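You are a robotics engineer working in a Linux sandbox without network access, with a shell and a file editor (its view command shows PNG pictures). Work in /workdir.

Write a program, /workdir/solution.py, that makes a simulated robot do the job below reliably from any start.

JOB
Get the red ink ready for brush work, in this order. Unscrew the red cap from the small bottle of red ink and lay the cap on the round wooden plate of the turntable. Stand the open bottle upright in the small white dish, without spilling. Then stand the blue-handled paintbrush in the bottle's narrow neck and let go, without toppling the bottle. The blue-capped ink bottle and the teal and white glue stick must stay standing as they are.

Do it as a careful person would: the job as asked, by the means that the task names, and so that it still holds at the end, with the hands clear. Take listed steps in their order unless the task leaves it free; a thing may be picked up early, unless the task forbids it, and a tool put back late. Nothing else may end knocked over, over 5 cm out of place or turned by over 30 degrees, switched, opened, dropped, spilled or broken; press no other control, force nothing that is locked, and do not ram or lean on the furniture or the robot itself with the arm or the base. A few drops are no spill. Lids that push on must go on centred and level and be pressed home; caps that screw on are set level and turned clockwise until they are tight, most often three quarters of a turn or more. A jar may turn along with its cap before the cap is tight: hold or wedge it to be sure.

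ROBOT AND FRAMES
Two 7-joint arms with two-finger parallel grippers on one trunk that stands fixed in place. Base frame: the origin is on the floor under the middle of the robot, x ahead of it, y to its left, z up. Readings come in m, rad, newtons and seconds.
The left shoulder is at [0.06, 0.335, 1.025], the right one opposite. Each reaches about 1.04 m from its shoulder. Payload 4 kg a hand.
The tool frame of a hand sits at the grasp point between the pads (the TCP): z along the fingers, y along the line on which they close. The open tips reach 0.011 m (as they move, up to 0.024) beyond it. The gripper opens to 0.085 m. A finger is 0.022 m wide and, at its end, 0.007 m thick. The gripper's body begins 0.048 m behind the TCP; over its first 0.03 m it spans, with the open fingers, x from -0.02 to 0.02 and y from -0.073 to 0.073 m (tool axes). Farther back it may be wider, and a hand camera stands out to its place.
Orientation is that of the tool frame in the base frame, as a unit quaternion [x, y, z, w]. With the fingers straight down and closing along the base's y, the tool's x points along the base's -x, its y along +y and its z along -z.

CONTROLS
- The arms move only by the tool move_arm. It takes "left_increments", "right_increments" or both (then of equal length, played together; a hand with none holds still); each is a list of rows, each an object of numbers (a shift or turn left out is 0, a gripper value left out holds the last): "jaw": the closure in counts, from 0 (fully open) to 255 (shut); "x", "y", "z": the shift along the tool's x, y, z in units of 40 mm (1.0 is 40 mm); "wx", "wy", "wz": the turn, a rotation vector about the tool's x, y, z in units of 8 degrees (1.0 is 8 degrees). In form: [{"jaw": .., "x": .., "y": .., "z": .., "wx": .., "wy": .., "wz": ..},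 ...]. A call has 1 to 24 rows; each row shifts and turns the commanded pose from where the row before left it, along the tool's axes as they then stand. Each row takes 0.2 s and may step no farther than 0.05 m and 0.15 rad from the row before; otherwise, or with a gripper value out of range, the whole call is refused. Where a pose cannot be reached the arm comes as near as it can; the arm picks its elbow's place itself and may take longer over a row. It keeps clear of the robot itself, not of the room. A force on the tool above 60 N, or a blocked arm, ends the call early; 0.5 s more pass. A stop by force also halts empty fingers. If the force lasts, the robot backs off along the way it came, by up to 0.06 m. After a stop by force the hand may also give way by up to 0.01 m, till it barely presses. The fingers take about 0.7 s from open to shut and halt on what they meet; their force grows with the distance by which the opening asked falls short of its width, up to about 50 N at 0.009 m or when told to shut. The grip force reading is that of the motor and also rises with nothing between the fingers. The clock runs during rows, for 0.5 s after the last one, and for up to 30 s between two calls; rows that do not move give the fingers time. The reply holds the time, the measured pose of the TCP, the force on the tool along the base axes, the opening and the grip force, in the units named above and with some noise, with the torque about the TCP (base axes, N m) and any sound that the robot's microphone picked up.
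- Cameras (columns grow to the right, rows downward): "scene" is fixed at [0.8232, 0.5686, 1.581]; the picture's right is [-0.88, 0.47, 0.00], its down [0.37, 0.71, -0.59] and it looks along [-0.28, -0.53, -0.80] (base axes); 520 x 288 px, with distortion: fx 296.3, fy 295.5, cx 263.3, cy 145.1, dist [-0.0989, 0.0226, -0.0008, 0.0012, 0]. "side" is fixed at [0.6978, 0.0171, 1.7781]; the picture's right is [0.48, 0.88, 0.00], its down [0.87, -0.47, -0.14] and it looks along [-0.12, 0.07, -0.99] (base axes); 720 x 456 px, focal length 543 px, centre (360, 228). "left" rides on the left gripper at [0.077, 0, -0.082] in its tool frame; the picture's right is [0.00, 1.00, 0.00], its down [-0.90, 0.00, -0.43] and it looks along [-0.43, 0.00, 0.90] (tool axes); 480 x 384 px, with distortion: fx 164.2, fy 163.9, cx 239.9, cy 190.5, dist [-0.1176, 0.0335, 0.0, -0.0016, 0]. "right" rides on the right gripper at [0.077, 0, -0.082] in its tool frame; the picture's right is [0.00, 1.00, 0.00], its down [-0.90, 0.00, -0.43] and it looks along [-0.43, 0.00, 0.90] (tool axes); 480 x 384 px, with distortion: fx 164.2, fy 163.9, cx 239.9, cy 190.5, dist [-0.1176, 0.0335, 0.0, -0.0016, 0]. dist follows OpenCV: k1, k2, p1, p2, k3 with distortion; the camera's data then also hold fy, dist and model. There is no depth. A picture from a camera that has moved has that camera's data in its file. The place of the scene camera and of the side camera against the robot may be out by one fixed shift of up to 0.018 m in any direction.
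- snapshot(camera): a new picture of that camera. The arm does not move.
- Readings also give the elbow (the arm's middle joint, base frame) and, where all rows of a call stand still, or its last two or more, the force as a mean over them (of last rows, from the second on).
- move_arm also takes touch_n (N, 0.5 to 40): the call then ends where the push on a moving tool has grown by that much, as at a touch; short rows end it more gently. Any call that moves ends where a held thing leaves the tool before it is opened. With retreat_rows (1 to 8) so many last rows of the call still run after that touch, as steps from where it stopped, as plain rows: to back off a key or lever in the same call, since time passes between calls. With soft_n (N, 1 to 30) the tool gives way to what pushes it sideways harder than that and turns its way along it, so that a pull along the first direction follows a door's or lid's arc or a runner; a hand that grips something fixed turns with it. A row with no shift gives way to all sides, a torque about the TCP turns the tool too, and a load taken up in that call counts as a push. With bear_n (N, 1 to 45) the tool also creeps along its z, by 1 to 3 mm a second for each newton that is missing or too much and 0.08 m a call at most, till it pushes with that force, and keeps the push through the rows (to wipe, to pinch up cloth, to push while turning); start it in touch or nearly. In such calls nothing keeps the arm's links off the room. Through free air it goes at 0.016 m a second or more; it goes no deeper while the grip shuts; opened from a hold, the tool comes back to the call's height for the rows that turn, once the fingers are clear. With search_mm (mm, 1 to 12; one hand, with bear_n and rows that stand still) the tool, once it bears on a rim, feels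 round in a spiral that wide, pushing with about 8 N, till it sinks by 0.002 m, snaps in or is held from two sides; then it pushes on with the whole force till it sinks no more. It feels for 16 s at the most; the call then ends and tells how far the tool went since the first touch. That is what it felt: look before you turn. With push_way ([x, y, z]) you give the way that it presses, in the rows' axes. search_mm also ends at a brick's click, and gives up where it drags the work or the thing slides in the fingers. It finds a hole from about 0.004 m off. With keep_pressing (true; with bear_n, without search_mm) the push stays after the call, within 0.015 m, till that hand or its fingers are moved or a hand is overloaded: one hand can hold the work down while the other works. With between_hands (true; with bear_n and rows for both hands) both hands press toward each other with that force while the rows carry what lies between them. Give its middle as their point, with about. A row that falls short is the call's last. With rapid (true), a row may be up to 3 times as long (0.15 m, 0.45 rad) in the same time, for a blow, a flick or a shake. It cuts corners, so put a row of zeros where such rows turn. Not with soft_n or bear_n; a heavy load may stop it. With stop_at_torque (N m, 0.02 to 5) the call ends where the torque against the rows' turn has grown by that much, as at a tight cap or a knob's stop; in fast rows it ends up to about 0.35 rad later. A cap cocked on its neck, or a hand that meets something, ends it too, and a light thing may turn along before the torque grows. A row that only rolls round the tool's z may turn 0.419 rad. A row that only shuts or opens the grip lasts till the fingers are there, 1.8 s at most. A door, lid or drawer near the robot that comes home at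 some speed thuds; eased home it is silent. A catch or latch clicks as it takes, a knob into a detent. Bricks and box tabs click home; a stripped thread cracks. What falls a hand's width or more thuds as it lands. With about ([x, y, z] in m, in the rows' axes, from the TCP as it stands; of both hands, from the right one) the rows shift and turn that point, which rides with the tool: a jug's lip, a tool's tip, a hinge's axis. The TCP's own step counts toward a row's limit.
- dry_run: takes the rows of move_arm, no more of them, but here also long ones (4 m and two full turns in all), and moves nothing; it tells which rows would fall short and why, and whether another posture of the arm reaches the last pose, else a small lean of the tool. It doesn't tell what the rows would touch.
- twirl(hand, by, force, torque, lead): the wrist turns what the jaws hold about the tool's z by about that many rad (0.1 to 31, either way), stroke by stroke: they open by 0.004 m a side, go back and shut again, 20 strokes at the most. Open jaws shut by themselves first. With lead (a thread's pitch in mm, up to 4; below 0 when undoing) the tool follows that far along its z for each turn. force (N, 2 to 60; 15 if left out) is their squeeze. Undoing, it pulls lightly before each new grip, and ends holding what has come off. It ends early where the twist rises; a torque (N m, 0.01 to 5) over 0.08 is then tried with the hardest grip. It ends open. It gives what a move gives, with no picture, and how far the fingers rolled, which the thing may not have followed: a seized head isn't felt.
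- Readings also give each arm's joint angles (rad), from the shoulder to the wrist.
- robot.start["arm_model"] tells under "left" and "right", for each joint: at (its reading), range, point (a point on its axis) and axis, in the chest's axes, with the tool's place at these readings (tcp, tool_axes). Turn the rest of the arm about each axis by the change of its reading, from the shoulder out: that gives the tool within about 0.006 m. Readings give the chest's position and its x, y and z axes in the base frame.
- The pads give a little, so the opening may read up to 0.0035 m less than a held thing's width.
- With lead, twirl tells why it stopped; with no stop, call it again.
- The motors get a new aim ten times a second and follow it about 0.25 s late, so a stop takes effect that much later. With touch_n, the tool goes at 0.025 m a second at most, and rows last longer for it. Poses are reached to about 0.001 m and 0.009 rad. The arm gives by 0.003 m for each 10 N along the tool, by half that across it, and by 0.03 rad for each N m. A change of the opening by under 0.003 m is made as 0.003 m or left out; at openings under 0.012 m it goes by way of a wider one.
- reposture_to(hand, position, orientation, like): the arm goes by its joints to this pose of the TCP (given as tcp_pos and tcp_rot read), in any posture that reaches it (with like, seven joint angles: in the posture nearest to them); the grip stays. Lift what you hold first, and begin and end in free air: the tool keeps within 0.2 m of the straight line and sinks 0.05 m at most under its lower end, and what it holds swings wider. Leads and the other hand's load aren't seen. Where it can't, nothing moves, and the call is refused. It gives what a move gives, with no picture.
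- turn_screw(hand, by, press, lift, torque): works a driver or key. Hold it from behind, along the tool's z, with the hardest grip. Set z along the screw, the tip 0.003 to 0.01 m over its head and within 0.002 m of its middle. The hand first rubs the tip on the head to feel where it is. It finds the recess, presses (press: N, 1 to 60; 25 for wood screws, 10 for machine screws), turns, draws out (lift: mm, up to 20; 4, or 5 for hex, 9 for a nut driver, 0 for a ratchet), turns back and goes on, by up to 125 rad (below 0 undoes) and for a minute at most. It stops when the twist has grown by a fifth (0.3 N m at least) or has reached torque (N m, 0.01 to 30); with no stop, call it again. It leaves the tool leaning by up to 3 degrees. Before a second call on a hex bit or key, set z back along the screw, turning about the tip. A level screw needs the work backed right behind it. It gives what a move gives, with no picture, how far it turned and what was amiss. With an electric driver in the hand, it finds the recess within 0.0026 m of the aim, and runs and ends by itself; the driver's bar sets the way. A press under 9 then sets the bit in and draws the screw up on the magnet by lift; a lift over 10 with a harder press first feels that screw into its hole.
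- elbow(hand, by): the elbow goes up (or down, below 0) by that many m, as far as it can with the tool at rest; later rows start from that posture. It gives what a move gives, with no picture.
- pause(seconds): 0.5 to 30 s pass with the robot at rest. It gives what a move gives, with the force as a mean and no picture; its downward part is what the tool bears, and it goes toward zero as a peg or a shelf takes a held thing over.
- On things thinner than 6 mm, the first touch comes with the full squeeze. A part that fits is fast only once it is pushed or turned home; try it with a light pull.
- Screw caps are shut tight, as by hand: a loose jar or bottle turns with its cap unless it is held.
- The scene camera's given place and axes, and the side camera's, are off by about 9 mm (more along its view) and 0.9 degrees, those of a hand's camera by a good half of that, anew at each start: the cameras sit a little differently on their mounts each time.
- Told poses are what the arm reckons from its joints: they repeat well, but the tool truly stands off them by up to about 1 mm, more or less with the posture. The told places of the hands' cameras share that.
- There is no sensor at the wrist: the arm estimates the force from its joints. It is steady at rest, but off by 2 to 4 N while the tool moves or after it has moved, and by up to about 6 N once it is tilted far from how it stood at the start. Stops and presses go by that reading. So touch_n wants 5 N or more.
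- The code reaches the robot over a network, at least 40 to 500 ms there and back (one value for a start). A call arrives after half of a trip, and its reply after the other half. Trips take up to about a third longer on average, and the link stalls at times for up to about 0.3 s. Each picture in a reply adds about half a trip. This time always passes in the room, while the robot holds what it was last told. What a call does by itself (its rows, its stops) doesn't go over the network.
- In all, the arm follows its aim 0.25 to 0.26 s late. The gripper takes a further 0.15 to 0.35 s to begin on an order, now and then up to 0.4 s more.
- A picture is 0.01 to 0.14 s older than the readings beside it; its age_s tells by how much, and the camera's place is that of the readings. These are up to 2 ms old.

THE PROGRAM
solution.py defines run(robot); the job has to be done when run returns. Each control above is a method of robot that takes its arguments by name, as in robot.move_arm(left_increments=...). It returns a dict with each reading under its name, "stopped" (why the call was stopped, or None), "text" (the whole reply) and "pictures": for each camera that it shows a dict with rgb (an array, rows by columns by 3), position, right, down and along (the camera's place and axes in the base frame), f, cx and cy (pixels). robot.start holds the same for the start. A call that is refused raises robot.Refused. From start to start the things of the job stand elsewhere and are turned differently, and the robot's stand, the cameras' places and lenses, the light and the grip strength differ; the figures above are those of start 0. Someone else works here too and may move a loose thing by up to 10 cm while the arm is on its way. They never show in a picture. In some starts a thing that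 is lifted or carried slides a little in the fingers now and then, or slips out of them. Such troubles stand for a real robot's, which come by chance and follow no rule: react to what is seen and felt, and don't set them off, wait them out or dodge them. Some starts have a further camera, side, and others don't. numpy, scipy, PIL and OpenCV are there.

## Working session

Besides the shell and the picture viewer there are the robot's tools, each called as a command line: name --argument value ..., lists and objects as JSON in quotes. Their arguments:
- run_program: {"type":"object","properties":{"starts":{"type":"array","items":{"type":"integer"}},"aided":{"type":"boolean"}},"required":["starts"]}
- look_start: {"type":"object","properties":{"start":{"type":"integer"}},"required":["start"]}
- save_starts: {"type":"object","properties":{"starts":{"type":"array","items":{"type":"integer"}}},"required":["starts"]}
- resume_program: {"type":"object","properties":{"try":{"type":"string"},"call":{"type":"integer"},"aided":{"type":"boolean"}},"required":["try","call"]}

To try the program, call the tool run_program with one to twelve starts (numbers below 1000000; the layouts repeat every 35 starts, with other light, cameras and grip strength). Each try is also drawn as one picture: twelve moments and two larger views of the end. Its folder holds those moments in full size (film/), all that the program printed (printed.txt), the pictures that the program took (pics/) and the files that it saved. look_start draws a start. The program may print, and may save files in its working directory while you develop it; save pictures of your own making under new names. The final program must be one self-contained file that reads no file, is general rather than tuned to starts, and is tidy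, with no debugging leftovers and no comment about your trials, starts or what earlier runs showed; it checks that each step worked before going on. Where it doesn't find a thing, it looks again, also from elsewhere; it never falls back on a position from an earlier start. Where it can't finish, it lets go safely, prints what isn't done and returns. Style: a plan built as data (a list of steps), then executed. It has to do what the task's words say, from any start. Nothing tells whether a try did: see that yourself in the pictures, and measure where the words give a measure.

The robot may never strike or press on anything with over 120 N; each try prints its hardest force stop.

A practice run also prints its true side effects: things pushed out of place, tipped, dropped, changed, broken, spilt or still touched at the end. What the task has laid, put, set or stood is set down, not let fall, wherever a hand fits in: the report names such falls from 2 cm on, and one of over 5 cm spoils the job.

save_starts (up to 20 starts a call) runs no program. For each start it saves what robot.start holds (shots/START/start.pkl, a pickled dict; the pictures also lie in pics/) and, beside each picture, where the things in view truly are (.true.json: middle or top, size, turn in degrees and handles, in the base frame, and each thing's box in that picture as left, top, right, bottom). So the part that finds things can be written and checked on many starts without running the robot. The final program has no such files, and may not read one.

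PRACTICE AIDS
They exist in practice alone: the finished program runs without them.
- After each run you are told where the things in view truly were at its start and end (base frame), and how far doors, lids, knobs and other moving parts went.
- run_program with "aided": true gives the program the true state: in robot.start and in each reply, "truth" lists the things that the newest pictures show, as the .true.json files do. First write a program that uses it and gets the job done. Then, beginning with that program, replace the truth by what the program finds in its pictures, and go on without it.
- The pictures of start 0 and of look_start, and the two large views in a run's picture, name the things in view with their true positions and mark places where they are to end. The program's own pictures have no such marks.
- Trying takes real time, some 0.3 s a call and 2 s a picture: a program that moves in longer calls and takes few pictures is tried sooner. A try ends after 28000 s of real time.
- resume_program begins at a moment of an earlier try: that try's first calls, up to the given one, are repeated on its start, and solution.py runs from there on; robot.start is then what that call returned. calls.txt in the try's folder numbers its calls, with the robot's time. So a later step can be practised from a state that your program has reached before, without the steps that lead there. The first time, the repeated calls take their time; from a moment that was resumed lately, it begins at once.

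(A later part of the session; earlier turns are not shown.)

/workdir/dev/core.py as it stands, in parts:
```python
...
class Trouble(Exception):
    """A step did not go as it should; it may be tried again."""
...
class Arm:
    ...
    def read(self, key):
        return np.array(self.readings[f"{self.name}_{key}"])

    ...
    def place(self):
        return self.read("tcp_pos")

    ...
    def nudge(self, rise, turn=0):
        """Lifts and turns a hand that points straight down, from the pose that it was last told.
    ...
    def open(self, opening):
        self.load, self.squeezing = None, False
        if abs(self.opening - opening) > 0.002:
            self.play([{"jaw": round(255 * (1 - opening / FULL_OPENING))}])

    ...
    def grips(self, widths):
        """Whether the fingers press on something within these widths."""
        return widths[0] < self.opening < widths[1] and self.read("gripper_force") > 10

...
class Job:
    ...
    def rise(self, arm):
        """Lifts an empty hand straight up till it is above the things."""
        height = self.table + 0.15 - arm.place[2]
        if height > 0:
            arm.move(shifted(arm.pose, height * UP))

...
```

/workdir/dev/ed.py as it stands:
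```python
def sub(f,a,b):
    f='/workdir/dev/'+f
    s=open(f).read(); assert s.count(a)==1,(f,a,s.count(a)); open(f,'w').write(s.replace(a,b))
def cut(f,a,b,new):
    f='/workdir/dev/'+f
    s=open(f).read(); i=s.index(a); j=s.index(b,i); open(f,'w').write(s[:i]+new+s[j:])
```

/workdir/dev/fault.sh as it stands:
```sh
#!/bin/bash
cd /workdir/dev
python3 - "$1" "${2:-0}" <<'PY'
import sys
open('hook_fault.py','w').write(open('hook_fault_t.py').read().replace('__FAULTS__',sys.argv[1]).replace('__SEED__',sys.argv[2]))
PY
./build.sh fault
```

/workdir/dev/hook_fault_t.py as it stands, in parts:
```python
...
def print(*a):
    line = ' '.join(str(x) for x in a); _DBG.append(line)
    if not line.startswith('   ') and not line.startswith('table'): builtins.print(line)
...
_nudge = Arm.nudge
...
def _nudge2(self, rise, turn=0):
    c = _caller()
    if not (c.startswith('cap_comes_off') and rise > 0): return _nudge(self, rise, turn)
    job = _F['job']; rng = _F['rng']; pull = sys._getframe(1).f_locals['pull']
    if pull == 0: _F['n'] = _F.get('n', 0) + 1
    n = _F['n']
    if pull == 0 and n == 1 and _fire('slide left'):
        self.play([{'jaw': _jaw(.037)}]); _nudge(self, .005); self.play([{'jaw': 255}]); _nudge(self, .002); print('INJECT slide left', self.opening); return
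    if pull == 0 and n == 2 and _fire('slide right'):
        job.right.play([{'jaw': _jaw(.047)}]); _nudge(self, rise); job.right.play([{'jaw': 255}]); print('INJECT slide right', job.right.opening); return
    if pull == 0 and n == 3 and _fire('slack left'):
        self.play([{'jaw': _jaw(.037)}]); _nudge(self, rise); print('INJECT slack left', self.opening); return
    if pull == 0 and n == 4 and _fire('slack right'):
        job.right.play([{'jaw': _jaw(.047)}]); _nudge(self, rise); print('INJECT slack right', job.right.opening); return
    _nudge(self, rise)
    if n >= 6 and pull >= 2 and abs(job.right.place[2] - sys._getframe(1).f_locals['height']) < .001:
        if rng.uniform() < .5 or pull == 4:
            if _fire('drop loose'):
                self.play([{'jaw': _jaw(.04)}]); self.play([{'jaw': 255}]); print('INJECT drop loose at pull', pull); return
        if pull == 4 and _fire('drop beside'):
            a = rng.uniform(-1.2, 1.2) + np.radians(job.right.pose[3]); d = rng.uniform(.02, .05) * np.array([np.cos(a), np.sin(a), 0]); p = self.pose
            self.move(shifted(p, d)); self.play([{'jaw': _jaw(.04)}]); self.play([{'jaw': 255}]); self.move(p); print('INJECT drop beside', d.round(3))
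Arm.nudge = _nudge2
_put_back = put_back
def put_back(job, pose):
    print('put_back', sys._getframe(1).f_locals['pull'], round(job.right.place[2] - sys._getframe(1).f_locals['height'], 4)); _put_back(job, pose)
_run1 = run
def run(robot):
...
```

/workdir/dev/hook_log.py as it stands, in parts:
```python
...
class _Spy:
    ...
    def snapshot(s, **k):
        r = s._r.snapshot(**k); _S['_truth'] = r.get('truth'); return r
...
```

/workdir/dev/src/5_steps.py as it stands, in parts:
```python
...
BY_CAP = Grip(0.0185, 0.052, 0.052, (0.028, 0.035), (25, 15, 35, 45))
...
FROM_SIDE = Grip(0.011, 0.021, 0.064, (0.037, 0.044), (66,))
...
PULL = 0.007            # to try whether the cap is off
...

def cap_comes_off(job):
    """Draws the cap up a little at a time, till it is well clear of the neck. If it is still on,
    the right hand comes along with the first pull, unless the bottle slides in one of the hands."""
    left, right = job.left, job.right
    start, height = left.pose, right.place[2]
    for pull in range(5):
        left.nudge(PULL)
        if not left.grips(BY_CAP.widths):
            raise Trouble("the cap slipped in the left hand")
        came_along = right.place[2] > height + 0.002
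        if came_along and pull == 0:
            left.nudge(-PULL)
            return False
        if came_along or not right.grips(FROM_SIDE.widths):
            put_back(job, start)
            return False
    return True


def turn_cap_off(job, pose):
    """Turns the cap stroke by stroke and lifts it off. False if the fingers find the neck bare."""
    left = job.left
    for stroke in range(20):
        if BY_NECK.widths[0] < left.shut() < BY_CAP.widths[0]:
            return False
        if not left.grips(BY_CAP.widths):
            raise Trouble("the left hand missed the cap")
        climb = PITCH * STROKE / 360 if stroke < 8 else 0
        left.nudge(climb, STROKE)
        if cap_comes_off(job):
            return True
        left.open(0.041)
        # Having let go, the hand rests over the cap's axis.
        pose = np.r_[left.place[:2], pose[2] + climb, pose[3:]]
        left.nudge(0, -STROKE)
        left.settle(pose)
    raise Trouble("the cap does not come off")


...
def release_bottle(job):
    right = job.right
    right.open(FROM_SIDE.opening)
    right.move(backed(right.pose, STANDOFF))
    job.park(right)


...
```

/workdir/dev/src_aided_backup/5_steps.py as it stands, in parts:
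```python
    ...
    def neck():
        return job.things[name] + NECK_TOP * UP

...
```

```bash
cd /workdir; for s in 94 97 93; do echo == $s; grep -v "note\|joints\|located" runs/033_start$s/debug.txt | sed -n 3,42p | cut -c1-200; done
```

```text
== 94
   T 12 set_down<bring_bottle<attempt<attempt cap [0.644, -0.036, 0.815] -90.0 1
   stop left move<_move2<feel_toward<set_down<bring_bottle<attempt<attemp [ 0.6369 -0.0308  0.8215] [ 0.2 -1.   0.3] stopped in row 6 (left hand): TOUCH
   T 13 stays<set_down<bring_bottle<attempt<atte red [0.645, -0.034, 0.778] -90.0 0
   T 13 stays<set_down<bring_bottle<attempt<atte cap [0.645, -0.034, 0.803] -90.0 0
   shut right 0.0407 [ 0.6366 -0.0468  0.7774 50.014  65.8535] [-2.8  0.3  0.9] 108.0
   shut left 0.0315 [ 0.6434 -0.0379  0.8219 20.1497  0.213 ] [-1.7  1.2  0.5] 118.6
put_back 1 0.0026
   stop left move<_move2<feel_toward<put_back<put_back<cap_comes_off<turn [ 0.6439 -0.0384  0.8296] [-0.8  0.1 -0.2] stopped in row 5 (left hand): TOUCH
   shut right 0.0407 [ 0.6364 -0.0455  0.7827 50.1174 66.3451] [-2.1  0.6  0.2] 129.3
   shut left 0.0312 [ 0.644  -0.0365  0.8232 20.6199  0.1127] [-1.2  1.8 -0.7] 134.9
INJECT slide right 0.0407
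put_back 1 0.0041
   shut right 0.0407 [ 0.6381 -0.0451  0.7896 50.1613 66.6162] [-3.8  1.1  1. ] 149.2
   shut left 0.0312 [ 0.6444 -0.0373  0.8244 20.1488 -0.1328] [0.  2.4 1.6] 154.9
   shut left 0.0315 [ 0.644  -0.0386  0.8247 20.1481 -0.1654] [-1.6  4.2  3.9] 165.5
INJECT slack right 0.0467
put_back 0 -0.0003
   shut right 0.0407 [ 0.6384 -0.0461  0.7892 50.0044 66.8331] [-2.2  0.9  0.5] 175.4
   shut left 0.0312 [ 0.6449 -0.0378  0.8244 20.1681 -0.1254] [-1.9  1.8  1.6] 181.0
   shut left 0.0312 [ 0.6423 -0.0393  0.8232 20.3943 -0.2256] [-1.6  2.9  2.8] 191.8
   shut left 0.0 [ 0.6418 -0.0485  0.8321 18.8863  0.1509] [14.  -7.1  2. ] 203.9
While trying to unscrew the red cap: the left hand missed the cap.
While trying to regroup: the left hand did not get where it was sent.
   stop left move<_move2<feel_toward<unscrew_cap<attempt<attempt [ 0.6444 -0.0372  0.8275] [-1.2  0.6 -0.3] stopped in row 9 (left hand): TOUCH (hand on the other arm)
   shut left 0.0304 [ 0.6442 -0.0431  0.8298 20.0332  0.2321] [ 0.  -2.6  6.7] 216.9
   stop left nudge<_nudge2<turn_cap_off<unscrew_cap<attempt<attempt [ 0.6484 -0.0361  0.8335] [ 1.  -1.   0.3] stopped in row 5 (left hand): the held thing left the tool
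While trying to unscrew the red cap: the left hand was stopped.
   stop left move<_move2<feel_toward<unscrew_cap<attempt<attempt [ 0.6436 -0.0386  0.8265] [-0.5  0.8  0.5] stopped in row 9 (left hand): TOUCH (hand on the other arm)
   shut left 0.0 [ 0.6482 -0.0365  0.8274 19.6938  0.5796] [5.  2.5 4. ] 233.3
While trying to unscrew the red cap: the left hand missed the cap.
   stop left move<_move2<feel_toward<unscrew_cap<attempt<attempt [ 0.6443 -0.0383  0.8272] [1.2 0.  0.8] stopped in row 9 (left hand): TOUCH (hand on the other arm)
   stop left move<_move2<feel_toward<unscrew_cap<attempt<attempt [ 0.6431 -0.0394  0.8273] [ 0.3 -0.9  0.5] stopped in row 3 (left hand): TOUCH (hand on the other arm)
While trying to unscrew the red cap: the left hand met something on its way to the cap.
   stop left move<_move2<feel_toward<unscrew_cap<attempt<attempt [ 0.6432 -0.0394  0.827 ] [ 0.   0.  -0.3] stopped in row 9 (left hand): TOUCH (hand on the other arm)
   shut left 0.0 [ 0.6476 -0.0374  0.8274 19.8071  0.7311] [ 4.5 -0.4  4.7] 254.4
While trying to unscrew the red cap: the left hand missed the cap.
   shut left 0.0 [ 0.6482 -0.0396  0.8318 19.8089  0.2401] [ 4.6 -1.4  7.8] 265.4
While trying to unscrew the red cap: the left hand missed the cap.
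   stop left move<_move2<feel_toward<unscrew_cap<attempt<attempt [ 0.6444 -0.0391  0.8268] [ 1.5 -0.4  1.4] stopped in row 9 (left hand): TOUCH (hand on the other arm)
   shut left 0.0 [ 0.6479 -0.0398  0.8315 19.6937  0.4078] [ 5.5 -0.8  9.1] 278.4
== 97
   T 12 set_down<bring_bottle<attempt<attempt cap [0.682, 0.035, 0.814] -91.0 1
   stop left move<_move2<feel_toward<set_down<bring_bottle<attempt<attemp [0.6762 0.0383 0.819 ] [-0.4  1.  -0.3] stopped in row 7 (left hand): TOUCH
   T 13 stays<set_down<bring_bottle<attempt<atte red [0.684, 0.035, 0.778] -91.0 0
   T 13 stays<set_down<bring_bottle<attempt<atte cap [0.684, 0.035, 0.803] -91.0 0
   shut right 0.0399 [ 0.6758  0.0277  0.7751 39.9022 66.174 ] [ 3.7 -1.2 -0.9] 106.8
   shut left 0.0312 [ 0.6833  0.0345  0.8204  9.7559 -0.124 ] [ 0.1  0.  -0.6] 116.5
INJECT slide left 0.0312
put_back 1 0.0059
   stop left move<_move2<feel_toward<put_back<put_back<cap_comes_off<turn [0.6839 0.0338 0.8263] [-0.7 -0.2  0.4] stopped in row 5 (left hand): TOUCH
   shut right 0.0399 [ 0.6758  0.0283  0.785  40.1342 66.5171] [ 3.8 -0.7 -1.2] 130.3
   shut left 0.0315 [0.683  0.034  0.8211 9.9844 0.2383] [0.6 0.5 1.5] 135.7
   shut left 0.0312 [ 0.6827  0.0338  0.8207  9.7557 -0.2284] [0.1 1.2 1.1] 146.0
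INJECT slack left 0.0372
While trying to unscrew the red cap: the cap slipped in the left hand.
   stop left move<_move2<feel_toward<unscrew_cap<attempt<attempt [0.684  0.0344 0.8246] [1.  0.5 2.1] stopped in row 9 (left hand): TOUCH (hand on the other arm)
   shut left 0.0312 [ 0.6839  0.0345  0.8208 10.4417  0.3736] [ 1.   0.2 -0.2] 163.1
INJECT slack right 0.0471
put_back 0 -0.0001
   shut right 0.0399 [ 0.6766  0.0278  0.7845 39.9141 66.5983] [ 4.6 -1.3  0.2] 172.6
   shut left 0.0315 [ 0.685   0.0347  0.8208 10.4408  0.0208] [0.1 1.4 2.2] 177.8
   shut left 0.0312 [ 0.6844  0.0341  0.8214 10.3266  0.0103] [-1.1  2.1  2.3] 188.5
put_back 1 0.0049
   shut right 0.0399 [ 0.6753  0.0271  0.7921 40.0552 66.9622] [ 2.4 -3.8  0.3] 199.2
   shut left 0.0467 [ 0.687   0.0342  0.824  10.2118  0.322 ] [12.3 -3.6  1.7] 209.8
While trying to unscrew the red cap: the left hand missed the cap.
   stop left move<_move2<feel_toward<unscrew_cap<attempt<attempt [0.6835 0.0352 0.8284] [0.  0.8 3.2] stopped in row 9 (left hand): TOUCH (hand on the other arm)
   stop left move<_move2<feel_toward<unscrew_cap<attempt<attempt [0.6832 0.0325 0.8279] [-0.4  1.4  1.1] stopped in row 4 (left hand): TOUCH (hand on the other arm)
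While trying to unscrew the red cap: the left hand met something on its way to the cap.
   stop left move<_move2<feel_toward<unscrew_cap<attempt<attempt [0.6843 0.0341 0.8313] [ 0.   1.9 -0.8] stopped in row 8 (left hand): TOUCH (hand on the other arm)
   stop left move<_move2<feel_toward<unscrew_cap<attempt<attempt [0.6828 0.0338 0.8318] [ 0.1  0.6 -1.4] stopped in row 5 (left hand): TOUCH (hand on the other arm)
While trying to unscrew the red cap: the left hand met something on its way to the cap.
   stop left move<_move2<feel_toward<unscrew_cap<attempt<attempt [0.6835 0.0348 0.8289] [0.6 1.8 1.4] stopped in row 9 (left hand): TOUCH (hand on the other arm)
   stop left move<_move2<feel_toward<unscrew_cap<attempt<attempt [0.6832 0.0346 0.8289] [-0.5  2.   1. ] stopped in row 3 (left hand): TOUCH (hand on the other arm)
While trying to unscrew the red cap: the left hand met something on its way to the cap.
   stop left move<_move2<feel_toward<unscrew_cap<attempt<attempt [0.684  0.0341 0.8288] [0.2 1.3 1.3] stopped in row 9 (left hand): TOUCH (hand on the other arm)
   stop left move<_move2<feel_toward<unscrew_cap<attempt<attempt [0.6832 0.0344 0.829 ] [-0.4  0.7  1.5] stopped in row 4 (left hand): TOUCH (hand on the other arm)
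While trying to unscrew the red cap: the left hand met something on its way to the cap.
   stop left move<_move2<feel_toward<unscrew_cap<attempt<attempt [0.6838 0.0345 0.829 ] [0.6 2.  1.2] stopped in row 8 (left hand): TOUCH (hand on the other arm)
   stop left move<_move2<feel_toward<unscrew_cap<attempt<attempt [0.6835 0.0331 0.8284] [-0.3  0.1  2.2] stopped in row 5 (left hand): TOUCH (hand on the other arm)
While trying to unscrew the red cap: the left hand met something on its way to the cap.
== 93
   T 14 set_down<bring_bottle<attempt<attempt cap [0.677, 0.024, 0.816] -89.0 0
   stop left move<_move2<feel_toward<set_down<bring_bottle<attempt<attemp [0.6699 0.0286 0.8179] [ 0.8 -2.8  1. ] stopped in row 7 (left hand): TOUCH
   T 15 stays<set_down<bring_bottle<attempt<atte red [0.677, 0.024, 0.778] -89.0 0
   T 15 stays<set_down<bring_bottle<attempt<atte cap [0.677, 0.024, 0.803] -89.0 0
   shut right 0.04 [ 0.6699  0.0167  0.7752 40.1371 66.3753] [ 2.2  0.4 -1.2] 143.8
   shut left 0.0312 [0.6777 0.0234 0.8195 9.9835 0.1984] [ 0.1  0.7 -0.1] 154.7
INJECT slide left 0.0312
put_back 1 0.005
   stop left move<_move2<feel_toward<put_back<put_back<cap_comes_off<turn [0.678  0.0226 0.8258] [-1.1 -1.9 -1.3] stopped in row 5 (left hand): TOUCH
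   shut right 0.04 [ 0.6698  0.017   0.783  40.0153 66.7259] [ 2.  -0.9 -2. ] 171.6
   shut left 0.0316 [ 0.6771  0.0232  0.8204 10.4403  0.3319] [ 0.1  1.2 -0.2] 178.1
INJECT slide right 0.04
put_back 1 0.0044
   shut right 0.04 [ 0.6689  0.0162  0.79   40.2192 67.0946] [-0.3  0.3 -1.3] 192.9
   shut left 0.0316 [0.6777 0.023  0.8218 9.984  0.1042] [-1.2  1.4  4.1] 200.1
   shut left 0.0312 [ 0.676   0.0218  0.8219  9.756  -0.2382] [0.9 1.5 7.8] 212.7
put_back 1 0.0055
   shut right 0.0476 [ 0.6676  0.0177  0.7971 40.0675 67.6411] [ 0.3 -2.5  0.6] 228.5
While trying to unscrew the red cap: the right hand missed the closed bottle.
   shut right 0.04 [ 0.6714  0.0196  0.7743 39.7245 65.9628] [ 2.  -0.1 -2.8] 253.4
   shut left 0.0316 [ 0.6791  0.0253  0.8198  9.6405 -0.3138] [-0.6 -1.2 -0.1] 264.4
   shut left 0.0312 [0.6791 0.0252 0.8203 9.7558 0.0097] [ 1.1 -2.8 -2. ] 275.5
   shut left 0.0312 [ 0.6793  0.0253  0.8209  9.755  -0.1895] [-1.5 -1.2 -1.7] 286.4
INJECT drop loose at pull 3
While trying to unscrew the red cap: the cap slipped in the left hand.
   shut left 0.0312 [0.6786 0.0258 0.8195 9.756  0.1337] [-1.2 -4.6  0.3] 310.6
INJECT drop beside [0.007 0.038 0.   ]
While trying to unscrew the red cap: the cap slipped in the left hand.
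   shut left 0.0248 [ 0.6791  0.0252  0.82    9.7559 -0.124 ] [-0.2 -1.9  0.2] 340.6
While trying to unscrew the red cap: the cap slipped out of the left hand.
   shut left 0.0308 [  0.6553   0.096    0.7752 -31.9351  10.3289] [ 0.4 -2.4  0.3] 372.9
   T 23 set_down<lay_cap<attempt<attempt cap [0.65, 0.379, 0.822] 168.0 180
   stop left move<_move2<feel_toward<set_down<lay_cap<attempt<attempt [0.6495 0.3802 0.8204] [ 0.2 -1.1 -0.6] stopped in row 10 (left hand): TOUCH
   T 24 stays<set_down<lay_cap<attempt<attempt cap [0.652, 0.379, 0.801] 167.0 180
   shut left 0.0408 [  0.6724   0.0267   0.7856 -26.6692  19.7882] [-0.6 -4.6  0.8] 408.6
   T 28 set_down<stand_bottle<attempt<attempt red [0.758, 0.207, 0.818] -92.0 0
   stop left move<_move2<feel_toward<set_down<stand_bottle<attempt<attemp [0.7536 0.2095 0.7929] [ 0.1 -0.8  0.1] stopped in row 14 (left hand): TOUCH
   T 29 stays<set_down<stand_bottle<attempt<atte red [0.758, 0.207, 0.785] -91.0 0
   stop right move<_move2<feel_toward<grip_brush<take_brush<attempt<attemp [ 0.6363 -0.2123  0.7761] [ 0.8 -0.9 -1.2] stopped in row 7 (right hand): TOUCH
   shut right 0.0084 [ 0.6365 -0.2122  0.7771  3.6242 35.0587] [ 1.5 -1.1 -2.3] 448.9
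```

View /workdir/runs/033_start97/film.png

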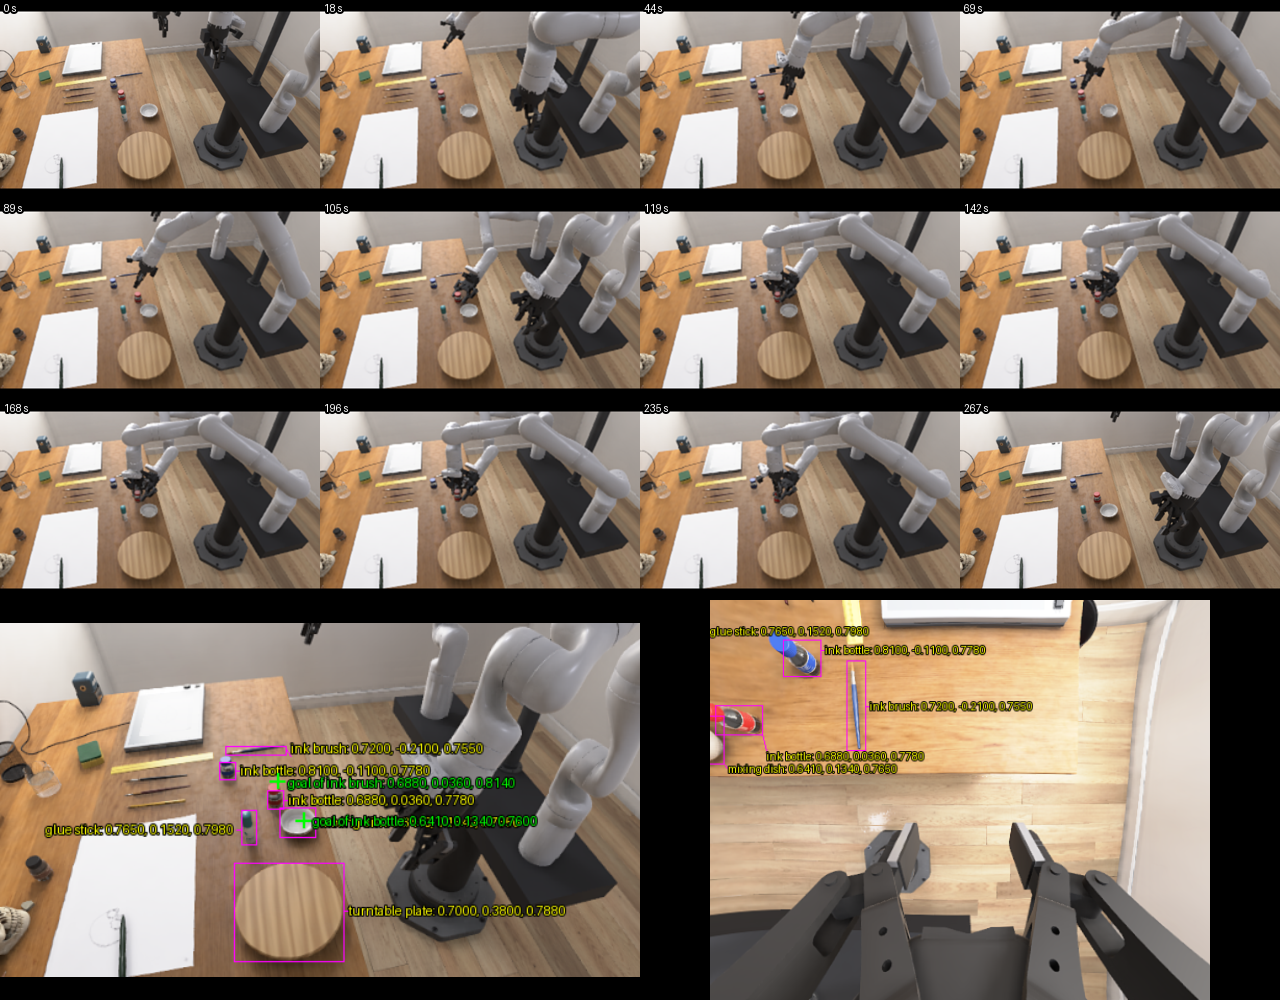

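```bash
cd /workdir/dev; python3 - <<'EOF'
from ed import *
f='src/5_steps.py'
cut(f,'def put_back(job, pose):','def turn_cap_off(job, pose):','''def cap_comes_off(job):
    """Draws the cap up a little at a time, till it is well clear of the neck. If it is still on,
    the right hand comes along with the first pull, unless the bottle slides in one of the hands."""
    left, right = job.left, job.right
    height = right.place[2]
    for pulls in range(1, 6):
        left.nudge(PULL)
        if not left.grips(BY_CAP.widths):
            raise Trouble("the cap slipped in the left hand")
        firm = right.grips(FROM_SIDE.widths)
        if right.place[2] > height + 0.002 or not firm:
            break
    else:
        return True
    left.nudge(-PULL * pulls)
    if pulls > 1 or not firm:
        left.open(BY_CAP.opening)
        job.rise(left)
        release_bottle(job)
        raise Trouble("the bottle slid in the fingers")
    return False


''')
s=open('hook_fault_t.py').read()
i=s.index('_put_back = put_back'); j=s.index('_run1 = run')
s=s[:i]+s[j:]
s=s.replace("pull = sys._getframe(1).f_locals['pull']","pull = sys._getframe(1).f_locals['pulls'] - 1")
s=s.replace("""    _nudge(self, rise)
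    if n >= 6""","""    _nudge(self, rise); print('   pull', n, pull, round(job.right.place[2] - sys._getframe(1).f_locals['height'], 4), self.read('gripper_force'), job.right.read('gripper_force'))
    if n >= 6""")
open('hook_fault_t.py','w').write(s)
EOF
./fault.sh "{'slide left':.6,'slide right':.6,'slack left':.5,'slack right':.5,'drop loose':.7,'drop beside':.0}" 1
```

```text
(no output)
```

run_program --starts '[92,93,94,95,97,98]' --aided true

```text
start 92: the program ran to its end; ended at 348 s after 257 calls; force stops 0; side effects: none; picture: runs/034_start92/film.png
truly, at the start (base frame, m): ink bottle middle [0.72, -0.05, 0.778], turned -90.0 degrees; turntable top [0.65, 0.33, 0.795], turned -90.0 degrees; mixing dish middle [0.757, 0.174, 0.765], turned -96.0 degrees; ink brush middle [0.67, -0.26, 0.755], turned -90.0 degrees; ink bottle middle [0.76, -0.16, 0.778], turned -90.0 degrees; glue stick middle [0.636, 0.132, 0.798], turned -33.0 degrees; turntable plate middle [0.65, 0.33, 0.788], turned to -0.0 degrees (shut 0.0, open 360.0); ink bottle cap middle [0.72, -0.05, 0.803], turned -90.0 degrees; ink bottle cap middle [0.76, -0.16, 0.803], turned -90.0 degrees
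truly, at the end (base frame, m): ink bottle middle [0.758, 0.173, 0.785], turned -91.0 degrees; turntable top [0.65, 0.33, 0.795], turned -90.0 degrees; mixing dish middle [0.757, 0.174, 0.765], turned -96.0 degrees; ink brush middle [0.772, 0.185, 0.849], turned -164.0 degrees; ink bottle middle [0.76, -0.16, 0.778], turned -90.0 degrees; glue stick middle [0.636, 0.132, 0.798], turned -33.0 degrees; ink bottle cap middle [0.65, 0.33, 0.801], turned -82.0 degrees; turntable plate middle [0.65, 0.33, 0.788], turned to 0.0 degrees (shut 0.0, open 360.0); ink bottle cap middle [0.76, -0.16, 0.803], turned -90.0 degrees
truly, parts that move: turntable plate turns from 0 (shut) to 360 (open) degrees: -0 at the start, -0 to 0.1 on the way, 0 at the end
INJECT slide right 0.0403
While trying to unscrew the red cap: the bottle slid in the fingers.
INJECT slack left 0.0372
While trying to unscrew the red cap: the cap slipped in the left hand.
INJECT drop loose at pull 4
While trying to unscrew the red cap: the cap slipped in the left hand.
The job is done.

start 93: the program ran to its end; ended at 427 s after 261 calls; force stops 0; side effects: none; picture: runs/034_start93/film.png
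truly, at the start (base frame, m): ink bottle middle [0.72, 0.0, 0.778], turned -90.0 degrees; turntable top [0.65, 0.38, 0.795], turned -90.0 degrees; mixing dish middle [0.757, 0.207, 0.765], turned 132.0 degrees; ink brush middle [0.67, -0.21, 0.755], turned -90.0 degrees; ink bottle middle [0.76, -0.11, 0.778], turned -90.0 degrees; glue stick middle [0.57, 0.206, 0.798], turned 1.0 degrees; ink bottle cap middle [0.72, 0.0, 0.803], turned -90.0 degrees; turntable plate middle [0.65, 0.38, 0.788], turned to -0.0 degrees (shut 0.0, open 360.0); ink bottle cap middle [0.76, -0.11, 0.803], turned -90.0 degrees
truly, at the end (base frame, m): ink bottle middle [0.757, 0.205, 0.785], turned -89.0 degrees; turntable top [0.65, 0.38, 0.795], turned -90.0 degrees; mixing dish middle [0.757, 0.207, 0.765], turned 132.0 degrees; ink brush middle [0.772, 0.216, 0.849], turned -178.0 degrees; ink bottle middle [0.76, -0.11, 0.778], turned -90.0 degrees; glue stick middle [0.57, 0.206, 0.798], turned 1.0 degrees; ink bottle cap middle [0.651, 0.377, 0.801], turned -13.0 degrees; turntable plate middle [0.65, 0.38, 0.788], turned to 0.0 degrees (shut 0.0, open 360.0)
truly, parts that move: turntable plate turns from 0 (shut) to 360 (open) degrees: -0 at the start, -0 to -0 on the way, 0 at the end
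INJECT slide left 0.0312
While trying to unscrew the red cap: the bottle slid in the fingers.
INJECT drop loose at pull 2
While trying to unscrew the red cap: the cap slipped in the left hand.
The job is done.

start 94: the program ran to its end; ended at 405 s after 296 calls; force stops 0; side effects: ink red/cap tipped; picture: runs/034_start94/film.png
truly, at the start (base frame, m): ink bottle middle [0.67, -0.05, 0.778], turned -90.0 degrees; turntable top [0.6, 0.33, 0.795], turned -90.0 degrees; mixing dish middle [0.541, 0.126, 0.765], turned -65.0 degrees; ink brush middle [0.62, -0.26, 0.755], turned -90.0 degrees; ink bottle middle [0.71, -0.16, 0.778], turned -90.0 degrees; glue stick middle [0.522, 0.219, 0.798], turned -14.0 degrees; turntable plate middle [0.6, 0.33, 0.788], turned to -0.0 degrees (shut 0.0, open 360.0); ink bottle cap middle [0.71, -0.16, 0.803], turned -90.0 degrees; ink bottle cap middle [0.67, -0.05, 0.803], turned -90.0 degrees; model turntable middle [0.6, 0.33, 0.765], turned -90.0 degrees
truly, at the end (base frame, m): ink bottle middle [0.642, -0.037, 0.778], turned -91.0 degrees; turntable top [0.6, 0.33, 0.795], turned -90.0 degrees; mixing dish middle [0.541, 0.126, 0.765], turned -65.0 degrees; ink brush middle [0.62, -0.26, 0.755], turned -90.0 degrees; ink bottle middle [0.71, -0.16, 0.778], turned -90.0 degrees; glue stick middle [0.522, 0.219, 0.798], turned -14.0 degrees; turntable plate middle [0.6, 0.33, 0.788], turned to -0.0 degrees (shut 0.0, open 360.0); ink bottle cap middle [0.536, 0.237, 0.766], turned 140.0 degrees; ink bottle cap middle [0.71, -0.16, 0.803], turned -90.0 degrees
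truly, parts that move: turntable plate turns from 0 (shut) to 360 (open) degrees: -0 at the start, -0 to -0 on the way, -0 at the end
INJECT slide left 0.0315
While trying to unscrew the red cap: the bottle slid in the fingers.
INJECT slide right 0.0407
While trying to unscrew the red cap: the bottle slid in the fingers.
INJECT slack left 0.0372
While trying to unscrew the red cap: the cap slipped in the left hand.
INJECT slack right 0.0475
While trying to unscrew the red cap: the bottle slid in the fingers.
While trying to unscrew the red cap: the cap slipped in the left hand.
While trying to unscrew the red cap: the cap slipped out of the left hand.
While trying to regroup: the cap is nowhere to be seen.
While trying to lay the cap on the turntable's plate: the left hand has no room or no reach to take the cap.
While trying to lay the cap on the turntable's plate: the left hand has no room or no reach to take the cap.
While trying to lay the cap on the turntable's plate: the left hand has no room or no reach to take the cap.
While trying to lay the cap on the turntable's plate: the left hand has no room or no reach to take the cap.
While trying to lay the cap on the turntable's plate: the left hand has no room or no reach to take the cap.
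While trying to lay the cap on the turntable's plate: the left hand has no room or no reach to take the cap.
Not done: lay the cap on the turntable's plate; stand the open bottle in the dish; take up the brush; stand the brush in the bottle's neck; draw the hands back and check the work.

start 95: the program ran to its end; ended at 436 s after 288 calls; force stops 0; side effects: none; picture: runs/034_start95/film.png
truly, at the start (base frame, m): ink bottle middle [0.72, -0.1, 0.778], turned -90.0 degrees; turntable top [0.65, 0.28, 0.795], turned -90.0 degrees; mixing dish middle [0.748, 0.024, 0.765], turned -31.0 degrees; ink brush middle [0.67, -0.31, 0.755], turned -90.0 degrees; ink bottle middle [0.76, -0.21, 0.778], turned -90.0 degrees; glue stick middle [0.593, 0.094, 0.798], turned -50.0 degrees; ink bottle cap middle [0.72, -0.1, 0.803], turned -90.0 degrees; ink bottle cap middle [0.76, -0.21, 0.803], turned -90.0 degrees; turntable plate middle [0.65, 0.28, 0.788], turned to -0.0 degrees (shut 0.0, open 360.0); model turntable middle [0.65, 0.28, 0.765], turned -90.0 degrees
truly, at the end (base frame, m): ink bottle middle [0.75, 0.023, 0.785], turned -91.0 degrees; turntable top [0.65, 0.28, 0.795], turned -90.0 degrees; mixing dish middle [0.748, 0.024, 0.765], turned -31.0 degrees; ink brush middle [0.766, 0.031, 0.849], turned 180.0 degrees; ink bottle middle [0.76, -0.21, 0.778], turned -90.0 degrees; glue stick middle [0.593, 0.094, 0.798], turned -50.0 degrees; ink bottle cap middle [0.654, 0.281, 0.801], turned 12.0 degrees; turntable plate middle [0.65, 0.28, 0.788], turned to 0.0 degrees (shut 0.0, open 360.0); ink bottle cap middle [0.76, -0.21, 0.803], turned -90.0 degrees
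truly, parts that move: turntable plate turns from 0 (shut) to 360 (open) degrees: -0 at the start, -0 to -0 on the way, 0 at the end
INJECT slide left 0.0316
While trying to unscrew the red cap: the bottle slid in the fingers.
INJECT slide right 0.0408
While trying to unscrew the red cap: the bottle slid in the fingers.
INJECT slack left 0.0372
While trying to unscrew the red cap: the cap slipped in the left hand.
INJECT drop loose at pull 4
While trying to unscrew the red cap: the cap slipped in the left hand.
The job is done.

start 97: the program ran to its end; ended at 312 s after 216 calls; force stops 0; side effects: ink red/cap tipped; picture: runs/034_start97/film.png
truly, at the start (base frame, m): ink bottle middle [0.77, 0.0, 0.778], turned -90.0 degrees; turntable top [0.7, 0.38, 0.795], turned -90.0 degrees; mixing dish middle [0.641, 0.134, 0.765], turned 149.0 degrees; ink brush middle [0.72, -0.21, 0.755], turned -90.0 degrees; ink bottle middle [0.81, -0.11, 0.778], turned -90.0 degrees; glue stick middle [0.765, 0.152, 0.798], turned 118.0 degrees; ink bottle cap middle [0.81, -0.11, 0.803], turned -90.0 degrees; ink bottle cap middle [0.77, 0.0, 0.803], turned -90.0 degrees
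truly, at the end (base frame, m): ink bottle middle [0.687, 0.031, 0.778], turned -87.0 degrees; turntable top [0.7, 0.38, 0.795], turned -90.0 degrees; mixing dish middle [0.687, 0.218, 0.765], turned 151.0 degrees; ink brush middle [0.72, -0.21, 0.755], turned -90.0 degrees; ink bottle middle [0.81, -0.11, 0.778], turned -90.0 degrees; glue stick middle [0.765, 0.152, 0.798], turned 118.0 degrees; turntable plate middle [0.7, 0.38, 0.788], turned to -0.0 degrees (shut 0.0, open 360.0); model turntable middle [0.7, 0.38, 0.765], turned -90.0 degrees
truly, parts that move: turntable plate turns from 0 (shut) to 360 (open) degrees: -0 at the start, -0 to -0 on the way, -0 at the end
INJECT slide left 0.0312
While trying to unscrew the red cap: the bottle slid in the fingers.
INJECT slack left 0.0372
While trying to unscrew the red cap: the cap slipped in the left hand.
INJECT slack right 0.0471
While trying to unscrew the red cap: the bottle slid in the fingers.
While trying to unscrew the red cap: the cap slipped in the left hand.
INJECT drop loose at pull 2
While trying to unscrew the red cap: the cap slipped in the left hand.
While trying to unscrew the red cap: the left hand missed the cap.
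While trying to regroup: the left hand did not get where it was sent.
While trying to unscrew the red cap: the left hand missed the cap.
While trying to regroup: the left hand did not get where it was sent.
Not done: unscrew the red cap; let go of the open bottle; lay the cap on the turntable's plate; stand the open bottle in the dish; take up the brush; stand the brush in the bottle's neck; draw the hands back and check the work.

start 98: the program ran to its end; ended at 348 s after 212 calls; force stops 0; side effects: none; picture: runs/034_start98/film.png
truly, at the start (base frame, m): ink bottle middle [0.72, -0.05, 0.778], turned -90.0 degrees; turntable top [0.65, 0.33, 0.795], turned -90.0 degrees; mixing dish middle [0.667, 0.165, 0.765], turned 138.0 degrees; ink brush middle [0.67, -0.26, 0.755], turned -90.0 degrees; ink bottle middle [0.76, -0.16, 0.778], turned -90.0 degrees; glue stick middle [0.763, 0.436, 0.798], turned 9.0 degrees; ink bottle cap middle [0.72, -0.05, 0.803], turned -90.0 degrees; ink bottle cap middle [0.76, -0.16, 0.803], turned -90.0 degrees; turntable plate middle [0.65, 0.33, 0.788], turned to -0.0 degrees (shut 0.0, open 360.0)
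truly, at the end (base frame, m): ink bottle middle [0.668, 0.009, 0.778], turned -87.0 degrees; turntable top [0.65, 0.33, 0.795], turned -90.0 degrees; mixing dish middle [0.667, 0.165, 0.765], turned 138.0 degrees; ink brush middle [0.67, -0.26, 0.755], turned -90.0 degrees; ink bottle middle [0.76, -0.16, 0.778], turned -90.0 degrees; glue stick middle [0.763, 0.436, 0.798], turned 9.0 degrees; turntable plate middle [0.65, 0.33, 0.788], turned to -0.0 degrees (shut 0.0, open 360.0); ink bottle cap middle [0.76, -0.16, 0.803], turned -90.0 degrees
truly, parts that move: turntable plate turns from 0 (shut) to 360 (open) degrees: -0 at the start, -0 to -0 on the way, -0 at the end
INJECT slide left 0.0311
While trying to unscrew the red cap: the bottle slid in the fingers.
INJECT slack left 0.0372
While trying to unscrew the red cap: the cap slipped in the left hand.
INJECT slack right 0.0473
While trying to unscrew the red cap: the bottle slid in the fingers.
INJECT drop loose at pull 2
While trying to unscrew the red cap: the cap slipped in the left hand.
While trying to unscrew the red cap: the left hand missed the cap.
While trying to unscrew the red cap: the cap slipped in the left hand.
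While trying to regroup: the left hand did not get where it was sent.
While trying to unscrew the red cap: the left hand missed the cap.
Not done: unscrew the red cap; let go of the open bottle; lay the cap on the turntable's plate; stand the open bottle in the dish; take up the brush; stand the brush in the bottle's neck; draw the hands back and check the work.
```

```bash
cd /workdir; for s in 94 97 98; do echo == $s; grep -v "joints\|located" runs/034_start$s/debug.txt | grep -v "note.*seen upd" | tail -n +8 | cut -c1-170 | awk '/INJECT slack right/{p=1} p' | head -48; done; grep -h "   pull" runs/034*/debug.txt | awk '$3==0{print $4}' | sort -n | uniq -c | tr '\n' ';'
```

```text
== 94
INJECT slack right 0.0475
While trying to unscrew the red cap: the bottle slid in the fingers.
   shut right 0.0407 [ 0.6365 -0.0462  0.7769 50.1418 66.0788] [-2.6  0.4  0.8] 267.2
   shut left 0.0312 [ 0.6428 -0.0374  0.8213 20.1688  0.0402] [ 0.7 -0.6 -0.6] 277.2
   pull 5 0 0.004 56.6 56.1
   shut left 0.0315 [ 0.6429 -0.0374  0.8233 20.1484  0.2055] [ 0.5 -1.3  0.5] 287.8
   pull 6 0 0.0039 57.0 55.3
   shut left 0.0315 [ 0.643  -0.0377  0.8229 20.1683 -0.1856] [-0.3  1.5 -1.2] 298.6
   pull 7 0 -0.0001 56.9 56.2
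   pull 7 1 -0.0001 56.7 55.9
   pull 7 2 -0.0001 6.7 56.1
While trying to unscrew the red cap: the cap slipped in the left hand.
   shut left 0.0247 [ 0.6436 -0.0375  0.8214 20.1489  0.1529] [0.  0.4 0.8] 316.5
While trying to unscrew the red cap: the cap slipped out of the left hand.
   T 22 watch<search_views<seek<regroup<attempt< cap [0.536, 0.237, 0.766] 140.0 96
   note 22 seek<regroup<attempt<attempt cap UNSEEN  err [ 107.6 -274.5   42.2] 
   note 23 seek<regroup<attempt<attempt cap UNSEEN  err [ 107.6 -274.5   42.2] 
   note 24 seek<regroup<attempt<attempt cap UNSEEN  err [ 107.6 -274.5   42.2] 
   note 25 seek<regroup<attempt<attempt cap UNSEEN  err [ 107.6 -274.5   42.2] 
   note 26 seek<regroup<attempt<attempt cap UNSEEN  err [ 107.6 -274.5   42.2] 
   note 27 seek<regroup<attempt<attempt cap UNSEEN  err [ 107.6 -274.5   42.2] 
   note 28 seek<regroup<attempt<attempt cap UNSEEN  err [ 107.6 -274.5   42.2] 
   note 29 seek<regroup<attempt<attempt cap UNSEEN  err [ 107.6 -274.5   42.2] 
   note 30 seek<regroup<attempt<attempt cap UNSEEN  err [ 107.6 -274.5   42.2] 
While trying to regroup: the cap is nowhere to be seen.
   note 31 stays<as_planned<close_in<take<pick_up<lay_cap<att cap UNSEEN  err [ 107.6 -274.5   42.2] 
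   note 32 seek<close_in<take<pick_up<lay_cap<attempt<attempt cap UNSEEN  err [ 107.6 -274.5   42.2] 
   note 33 seek<close_in<take<pick_up<lay_cap<attempt<attempt cap UNSEEN  err [ 107.6 -274.5   42.2] 
   note 34 seek<close_in<take<pick_up<lay_cap<attempt<attempt cap UNSEEN  err [ 107.6 -274.5   42.2] 
   note 35 seek<close_in<take<pick_up<lay_cap<attempt<attempt cap UNSEEN  err [ 107.6 -274.5   42.2] 
   note 36 seek<close_in<take<pick_up<lay_cap<attempt<attempt cap UNSEEN  err [ 107.6 -274.5   42.2] 
   note 37 seek<close_in<take<pick_up<lay_cap<attempt<attempt cap UNSEEN  err [ 107.6 -274.5   42.2] 
   note 38 seek<close_in<take<pick_up<lay_cap<attempt<attempt cap UNSEEN  err [ 107.6 -274.5   42.2] 
   note 39 seek<close_in<take<pick_up<lay_cap<attempt<attempt cap UNSEEN  err [ 107.6 -274.5   42.2] 
   note 40 seek<close_in<take<pick_up<lay_cap<attempt<attempt cap UNSEEN  err [ 107.6 -274.5   42.2] 
While trying to lay the cap on the turntable's plate: the left hand has no room or no reach to take the cap.
While trying to lay the cap on the turntable's plate: the left hand has no room or no reach to take the cap.
While trying to lay the cap on the turntable's plate: the left hand has no room or no reach to take the cap.
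While trying to lay the cap on the turntable's plate: the left hand has no room or no reach to take the cap.
While trying to lay the cap on the turntable's plate: the left hand has no room or no reach to take the cap.
While trying to lay the cap on the turntable's plate: the left hand has no room or no reach to take the cap.
Not done: lay the cap on the turntable's plate; stand the open bottle in the dish; take up the brush; stand the brush in the bottle's neck; draw the hands back and check 
== 97
INJECT slack right 0.0471
While trying to unscrew the red cap: the bottle slid in the fingers.
   T 18 stays<as_planned<close_in<take<unscrew_c red [0.687, 0.033, 0.778] -91.0 0
   T 18 stays<as_planned<close_in<take<unscrew_c cap [0.687, 0.033, 0.805] 148.0 0
   shut right 0.0399 [ 0.6811  0.0261  0.7758 40.3371 65.8543] [ 3.3 -0.5 -1.4] 220.8
   shut left 0.0315 [ 0.6884  0.0324  0.8203 10.3267 -0.0206] [-0.4 -1.6  0. ] 231.2
   pull 5 0 0.004 45.6 45.2
   shut left 0.0312 [ 0.6888  0.0325  0.8208 10.4407  0.1141] [ 0.9 -1.5  0. ] 240.7
   pull 6 0 0.0043 45.8 45.3
   shut left 0.0312 [ 0.6884  0.0324  0.8217 10.3266  0.1141] [ 0.2 -1.5 -0.3] 250.2
   pull 7 0 -0.0001 6.2 45.4
While trying to unscrew the red cap: the cap slipped in the left hand.
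   shut left 0.0315 [ 0.6888  0.0321  0.8194 10.4411 -0.1454] [-0.2 -0.9 -0.7] 264.8
   pull 8 0 -0.0002 45.6 44.6
   pull 8 1 -0.0002 45.3 44.2
   pull 8 2 -0.0002 45.9 44.6
INJECT drop loose at pull 2
While trying to unscrew the red cap: the cap slipped in the left hand.
   shut left 0.0182 [ 0.6909  0.026   0.8319 10.5527  0.258 ] [-0.1 -7.  11.1] 285.2
While trying to unscrew the red cap: the left hand missed the cap.
While trying to regroup: the left hand did not get where it was sent.
   shut left 0.0163 [ 0.6914  0.0248  0.8327 10.324   0.229 ] [-0.2 -7.  13.1] 296.4
While trying to unscrew the red cap: the left hand missed the cap.
While trying to regroup: the left hand did not get where it was sent.
Not done: unscrew the red cap; let go of the open bottle; lay the cap on the turntable's plate; stand the open bottle in the dish; take up the brush; stand the brush in t
== 98
INJECT slack right 0.0473
While trying to unscrew the red cap: the bottle slid in the fingers.
   T 20 stays<as_planned<close_in<take<unscrew_c cap [0.67, 0.01, 0.805] 151.0 0
   shut right 0.04 [ 0.6622  0.0025  0.7773 40.0283 65.9573] [-0.2  3.   2.2] 247.4
   shut left 0.0316 [ 0.6687  0.0086  0.8202  9.8699 -0.3426] [ 0.5  0.3 -0.7] 257.2
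   pull 5 0 0.0027 42.6 42.3
   shut left 0.0311 [ 0.6685  0.0084  0.8216 10.2125 -0.0204] [ 0.8 -0.8  0.9] 268.1
   pull 6 0 0.0002 42.9 42.1
   pull 6 1 0.0002 42.6 41.6
   pull 6 2 0.0002 42.4 42.5
INJECT drop loose at pull 2
While trying to unscrew the red cap: the cap slipped in the left hand.
   shut left 0.0353 [ 0.671   0.0116  0.8223 10.4408  0.0208] [-0.2  3.6  0.8] 294.2
While trying to unscrew the red cap: the left hand missed the cap.
   shut left 0.0347 [ 0.6697  0.0116  0.8202 10.099  -0.3627] [-1.6  6.5  2.8] 308.4
   pull 7 0 0.0005 42.6 42.5
While trying to unscrew the red cap: the cap slipped in the left hand.
While trying to regroup: the left hand did not get where it was sent.
   shut left 0.0353 [0.6724 0.0115 0.821  9.8702 0.3525] [2.4 5.  2.7] 328.9
While trying to unscrew the red cap: the left hand missed the cap.
Not done: unscrew the red cap; let go of the open bottle; lay the cap on the turntable's plate; stand the open bottle in the dish; take up the brush; stand the brush in t
      1 -0.0003;      2 -0.0002;      2 -0.0001;      3 0.0;      1 0.0002;      1 0.0003;      1 0.0005;      1 0.0026;      3 0.0027;      1 0.0032;      1 0.0035;      1 0.0038;      4 0.0039;      4 0.004;      1 0.0043;      1 0.0044;      1 0.0045;
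```

```bash
cd /workdir; awk '$2>296 && $2<312' runs/034_start94/calls.txt; echo; awk '$2>248 && $2<260' runs/034_start97/calls.txt; cat > solution.py <<'EOF'
import numpy as np
def show(tag, r):
    if 'time_s' in r: print(tag, r['time_s'], 'L', r['left_tcp_pos'], r['left_grip_width'], r['left_gripper_force'], r.get('stopped'))
    for x in r.get('truth') or []:
        if x['name'].startswith('ink bottle cap') and x['centre'][1] > -0.1: print('    ', x['name'], x['centre'], x.get('yaw'), x.get('tilt'))
def run(robot):
    show('start', robot.start)
    for i in range(6):
        show('pull', robot.move_arm(left_increments=[{"z": -0.007/4/0.04, 'wz': 0.0}]*4))
    show('snap', robot.snapshot(camera='left'))
EOF
```

```text
195 296.4 s move_arm
196 297.2 s move_arm
197 298.6 s move_arm
198 300.9 s move_arm
199 302.3 s move_arm
200 303.7 s move_arm
201 305.1 s move_arm
202 306.4 s move_arm
203 307.4 s move_arm
204 307.6 s dry_run
205 310.0 s move_arm
206 311.3 s move_arm

173 248.9 s move_arm
174 250.2 s move_arm
175 252.4 s move_arm
176 253.7 s move_arm
177 254.9 s move_arm
178 256.2 s move_arm
179 256.3 s dry_run
180 258.6 s move_arm
181 259.9 s move_arm
```

resume_program --try "runs/034_start94" --call 199 --aided true

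```text
start 94: the program ran to its end; ended at 311 s after 7 calls; force stops 0; side effects: ink red is still touched; ink red/cap is still touched; picture: runs/035_start94/film.png
truly, at the start (base frame, m): ink bottle middle [0.67, -0.05, 0.778], turned -90.0 degrees; turntable top [0.6, 0.33, 0.795], turned -90.0 degrees; mixing dish middle [0.541, 0.126, 0.765], turned -65.0 degrees; ink brush middle [0.62, -0.26, 0.755], turned -90.0 degrees; ink bottle middle [0.71, -0.16, 0.778], turned -90.0 degrees; glue stick middle [0.522, 0.219, 0.798], turned -14.0 degrees; turntable plate middle [0.6, 0.33, 0.788], turned to -0.0 degrees (shut 0.0, open 360.0); ink bottle cap middle [0.71, -0.16, 0.803], turned -90.0 degrees; ink bottle cap middle [0.67, -0.05, 0.803], turned -90.0 degrees; model turntable middle [0.6, 0.33, 0.765], turned -90.0 degrees
truly, at the end (base frame, m): ink bottle middle [0.642, -0.037, 0.778], turned -91.0 degrees; turntable top [0.6, 0.33, 0.795], turned -90.0 degrees; mixing dish middle [0.541, 0.126, 0.765], turned -65.0 degrees; ink brush middle [0.62, -0.26, 0.755], turned -90.0 degrees; ink bottle middle [0.71, -0.16, 0.778], turned -90.0 degrees; glue stick middle [0.522, 0.219, 0.798], turned -14.0 degrees; ink bottle cap middle [0.643, -0.037, 0.857], turned -31.0 degrees; ink bottle cap middle [0.71, -0.16, 0.803], turned -90.0 degrees; graphite pencil middle [0.916, -0.073, 0.754], turned -2.0 degrees; dip pen middle [0.915, -0.127, 0.754], turned 95.0 degrees; ink brush middle [0.925, -0.184, 0.754], turned -95.0 degrees; ruler middle [0.91, -0.255, 0.751], turned 2.0 degrees; turntable plate middle [0.6, 0.33, 0.788], turned to -0.0 degrees (shut 0.0, open 360.0); model turntable middle [0.6, 0.33, 0.765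], turned -90.0 degrees; drawing sheet middle [0.95, 0.196, 0.75], its own corners [[0.802, 0.401, 0.75], [0.8, -0.009, 0.758], [1.098, -0.01, 0.754], [1.098, 0.41, 0.754]], 100% lying open
truly, parts that move: turntable plate turns from 0 (shut) to 360 (open) degrees: -0 at the start, -0 to -0 on the way, -0 at the end
start 302.3 L [0.6438, -0.0381, 0.8317] 0.0315 56.9 None
     ink bottle cap [0.644, -0.038, 0.814] -31.0 0
pull 303.7 L [0.6435, -0.0378, 0.8379] 0.0315 56.4 None
     ink bottle cap [0.643, -0.038, 0.821] -31.0 0
pull 305.1 L [0.6437, -0.038, 0.8455] 0.0315 6.7 None
     ink bottle cap [0.644, -0.038, 0.828] -31.0 0
pull 306.6 L [0.6431, -0.038, 0.8524] 0.0315 56.7 None
     ink bottle cap [0.643, -0.038, 0.835] -31.0 0
pull 307.9 L [0.6438, -0.0381, 0.8601] 0.0315 56.6 None
     ink bottle cap [0.644, -0.038, 0.843] -31.0 0
pull 309.4 L [0.6433, -0.0378, 0.8672] 0.0315 56.8 None
     ink bottle cap [0.643, -0.038, 0.85] -31.0 0
pull 310.8 L [0.6435, -0.0377, 0.8737] 0.0315 56.8 None
     ink bottle cap [0.643, -0.037, 0.857] -31.0 0
     ink bottle cap [0.643, -0.037, 0.857] -31.0 0
```

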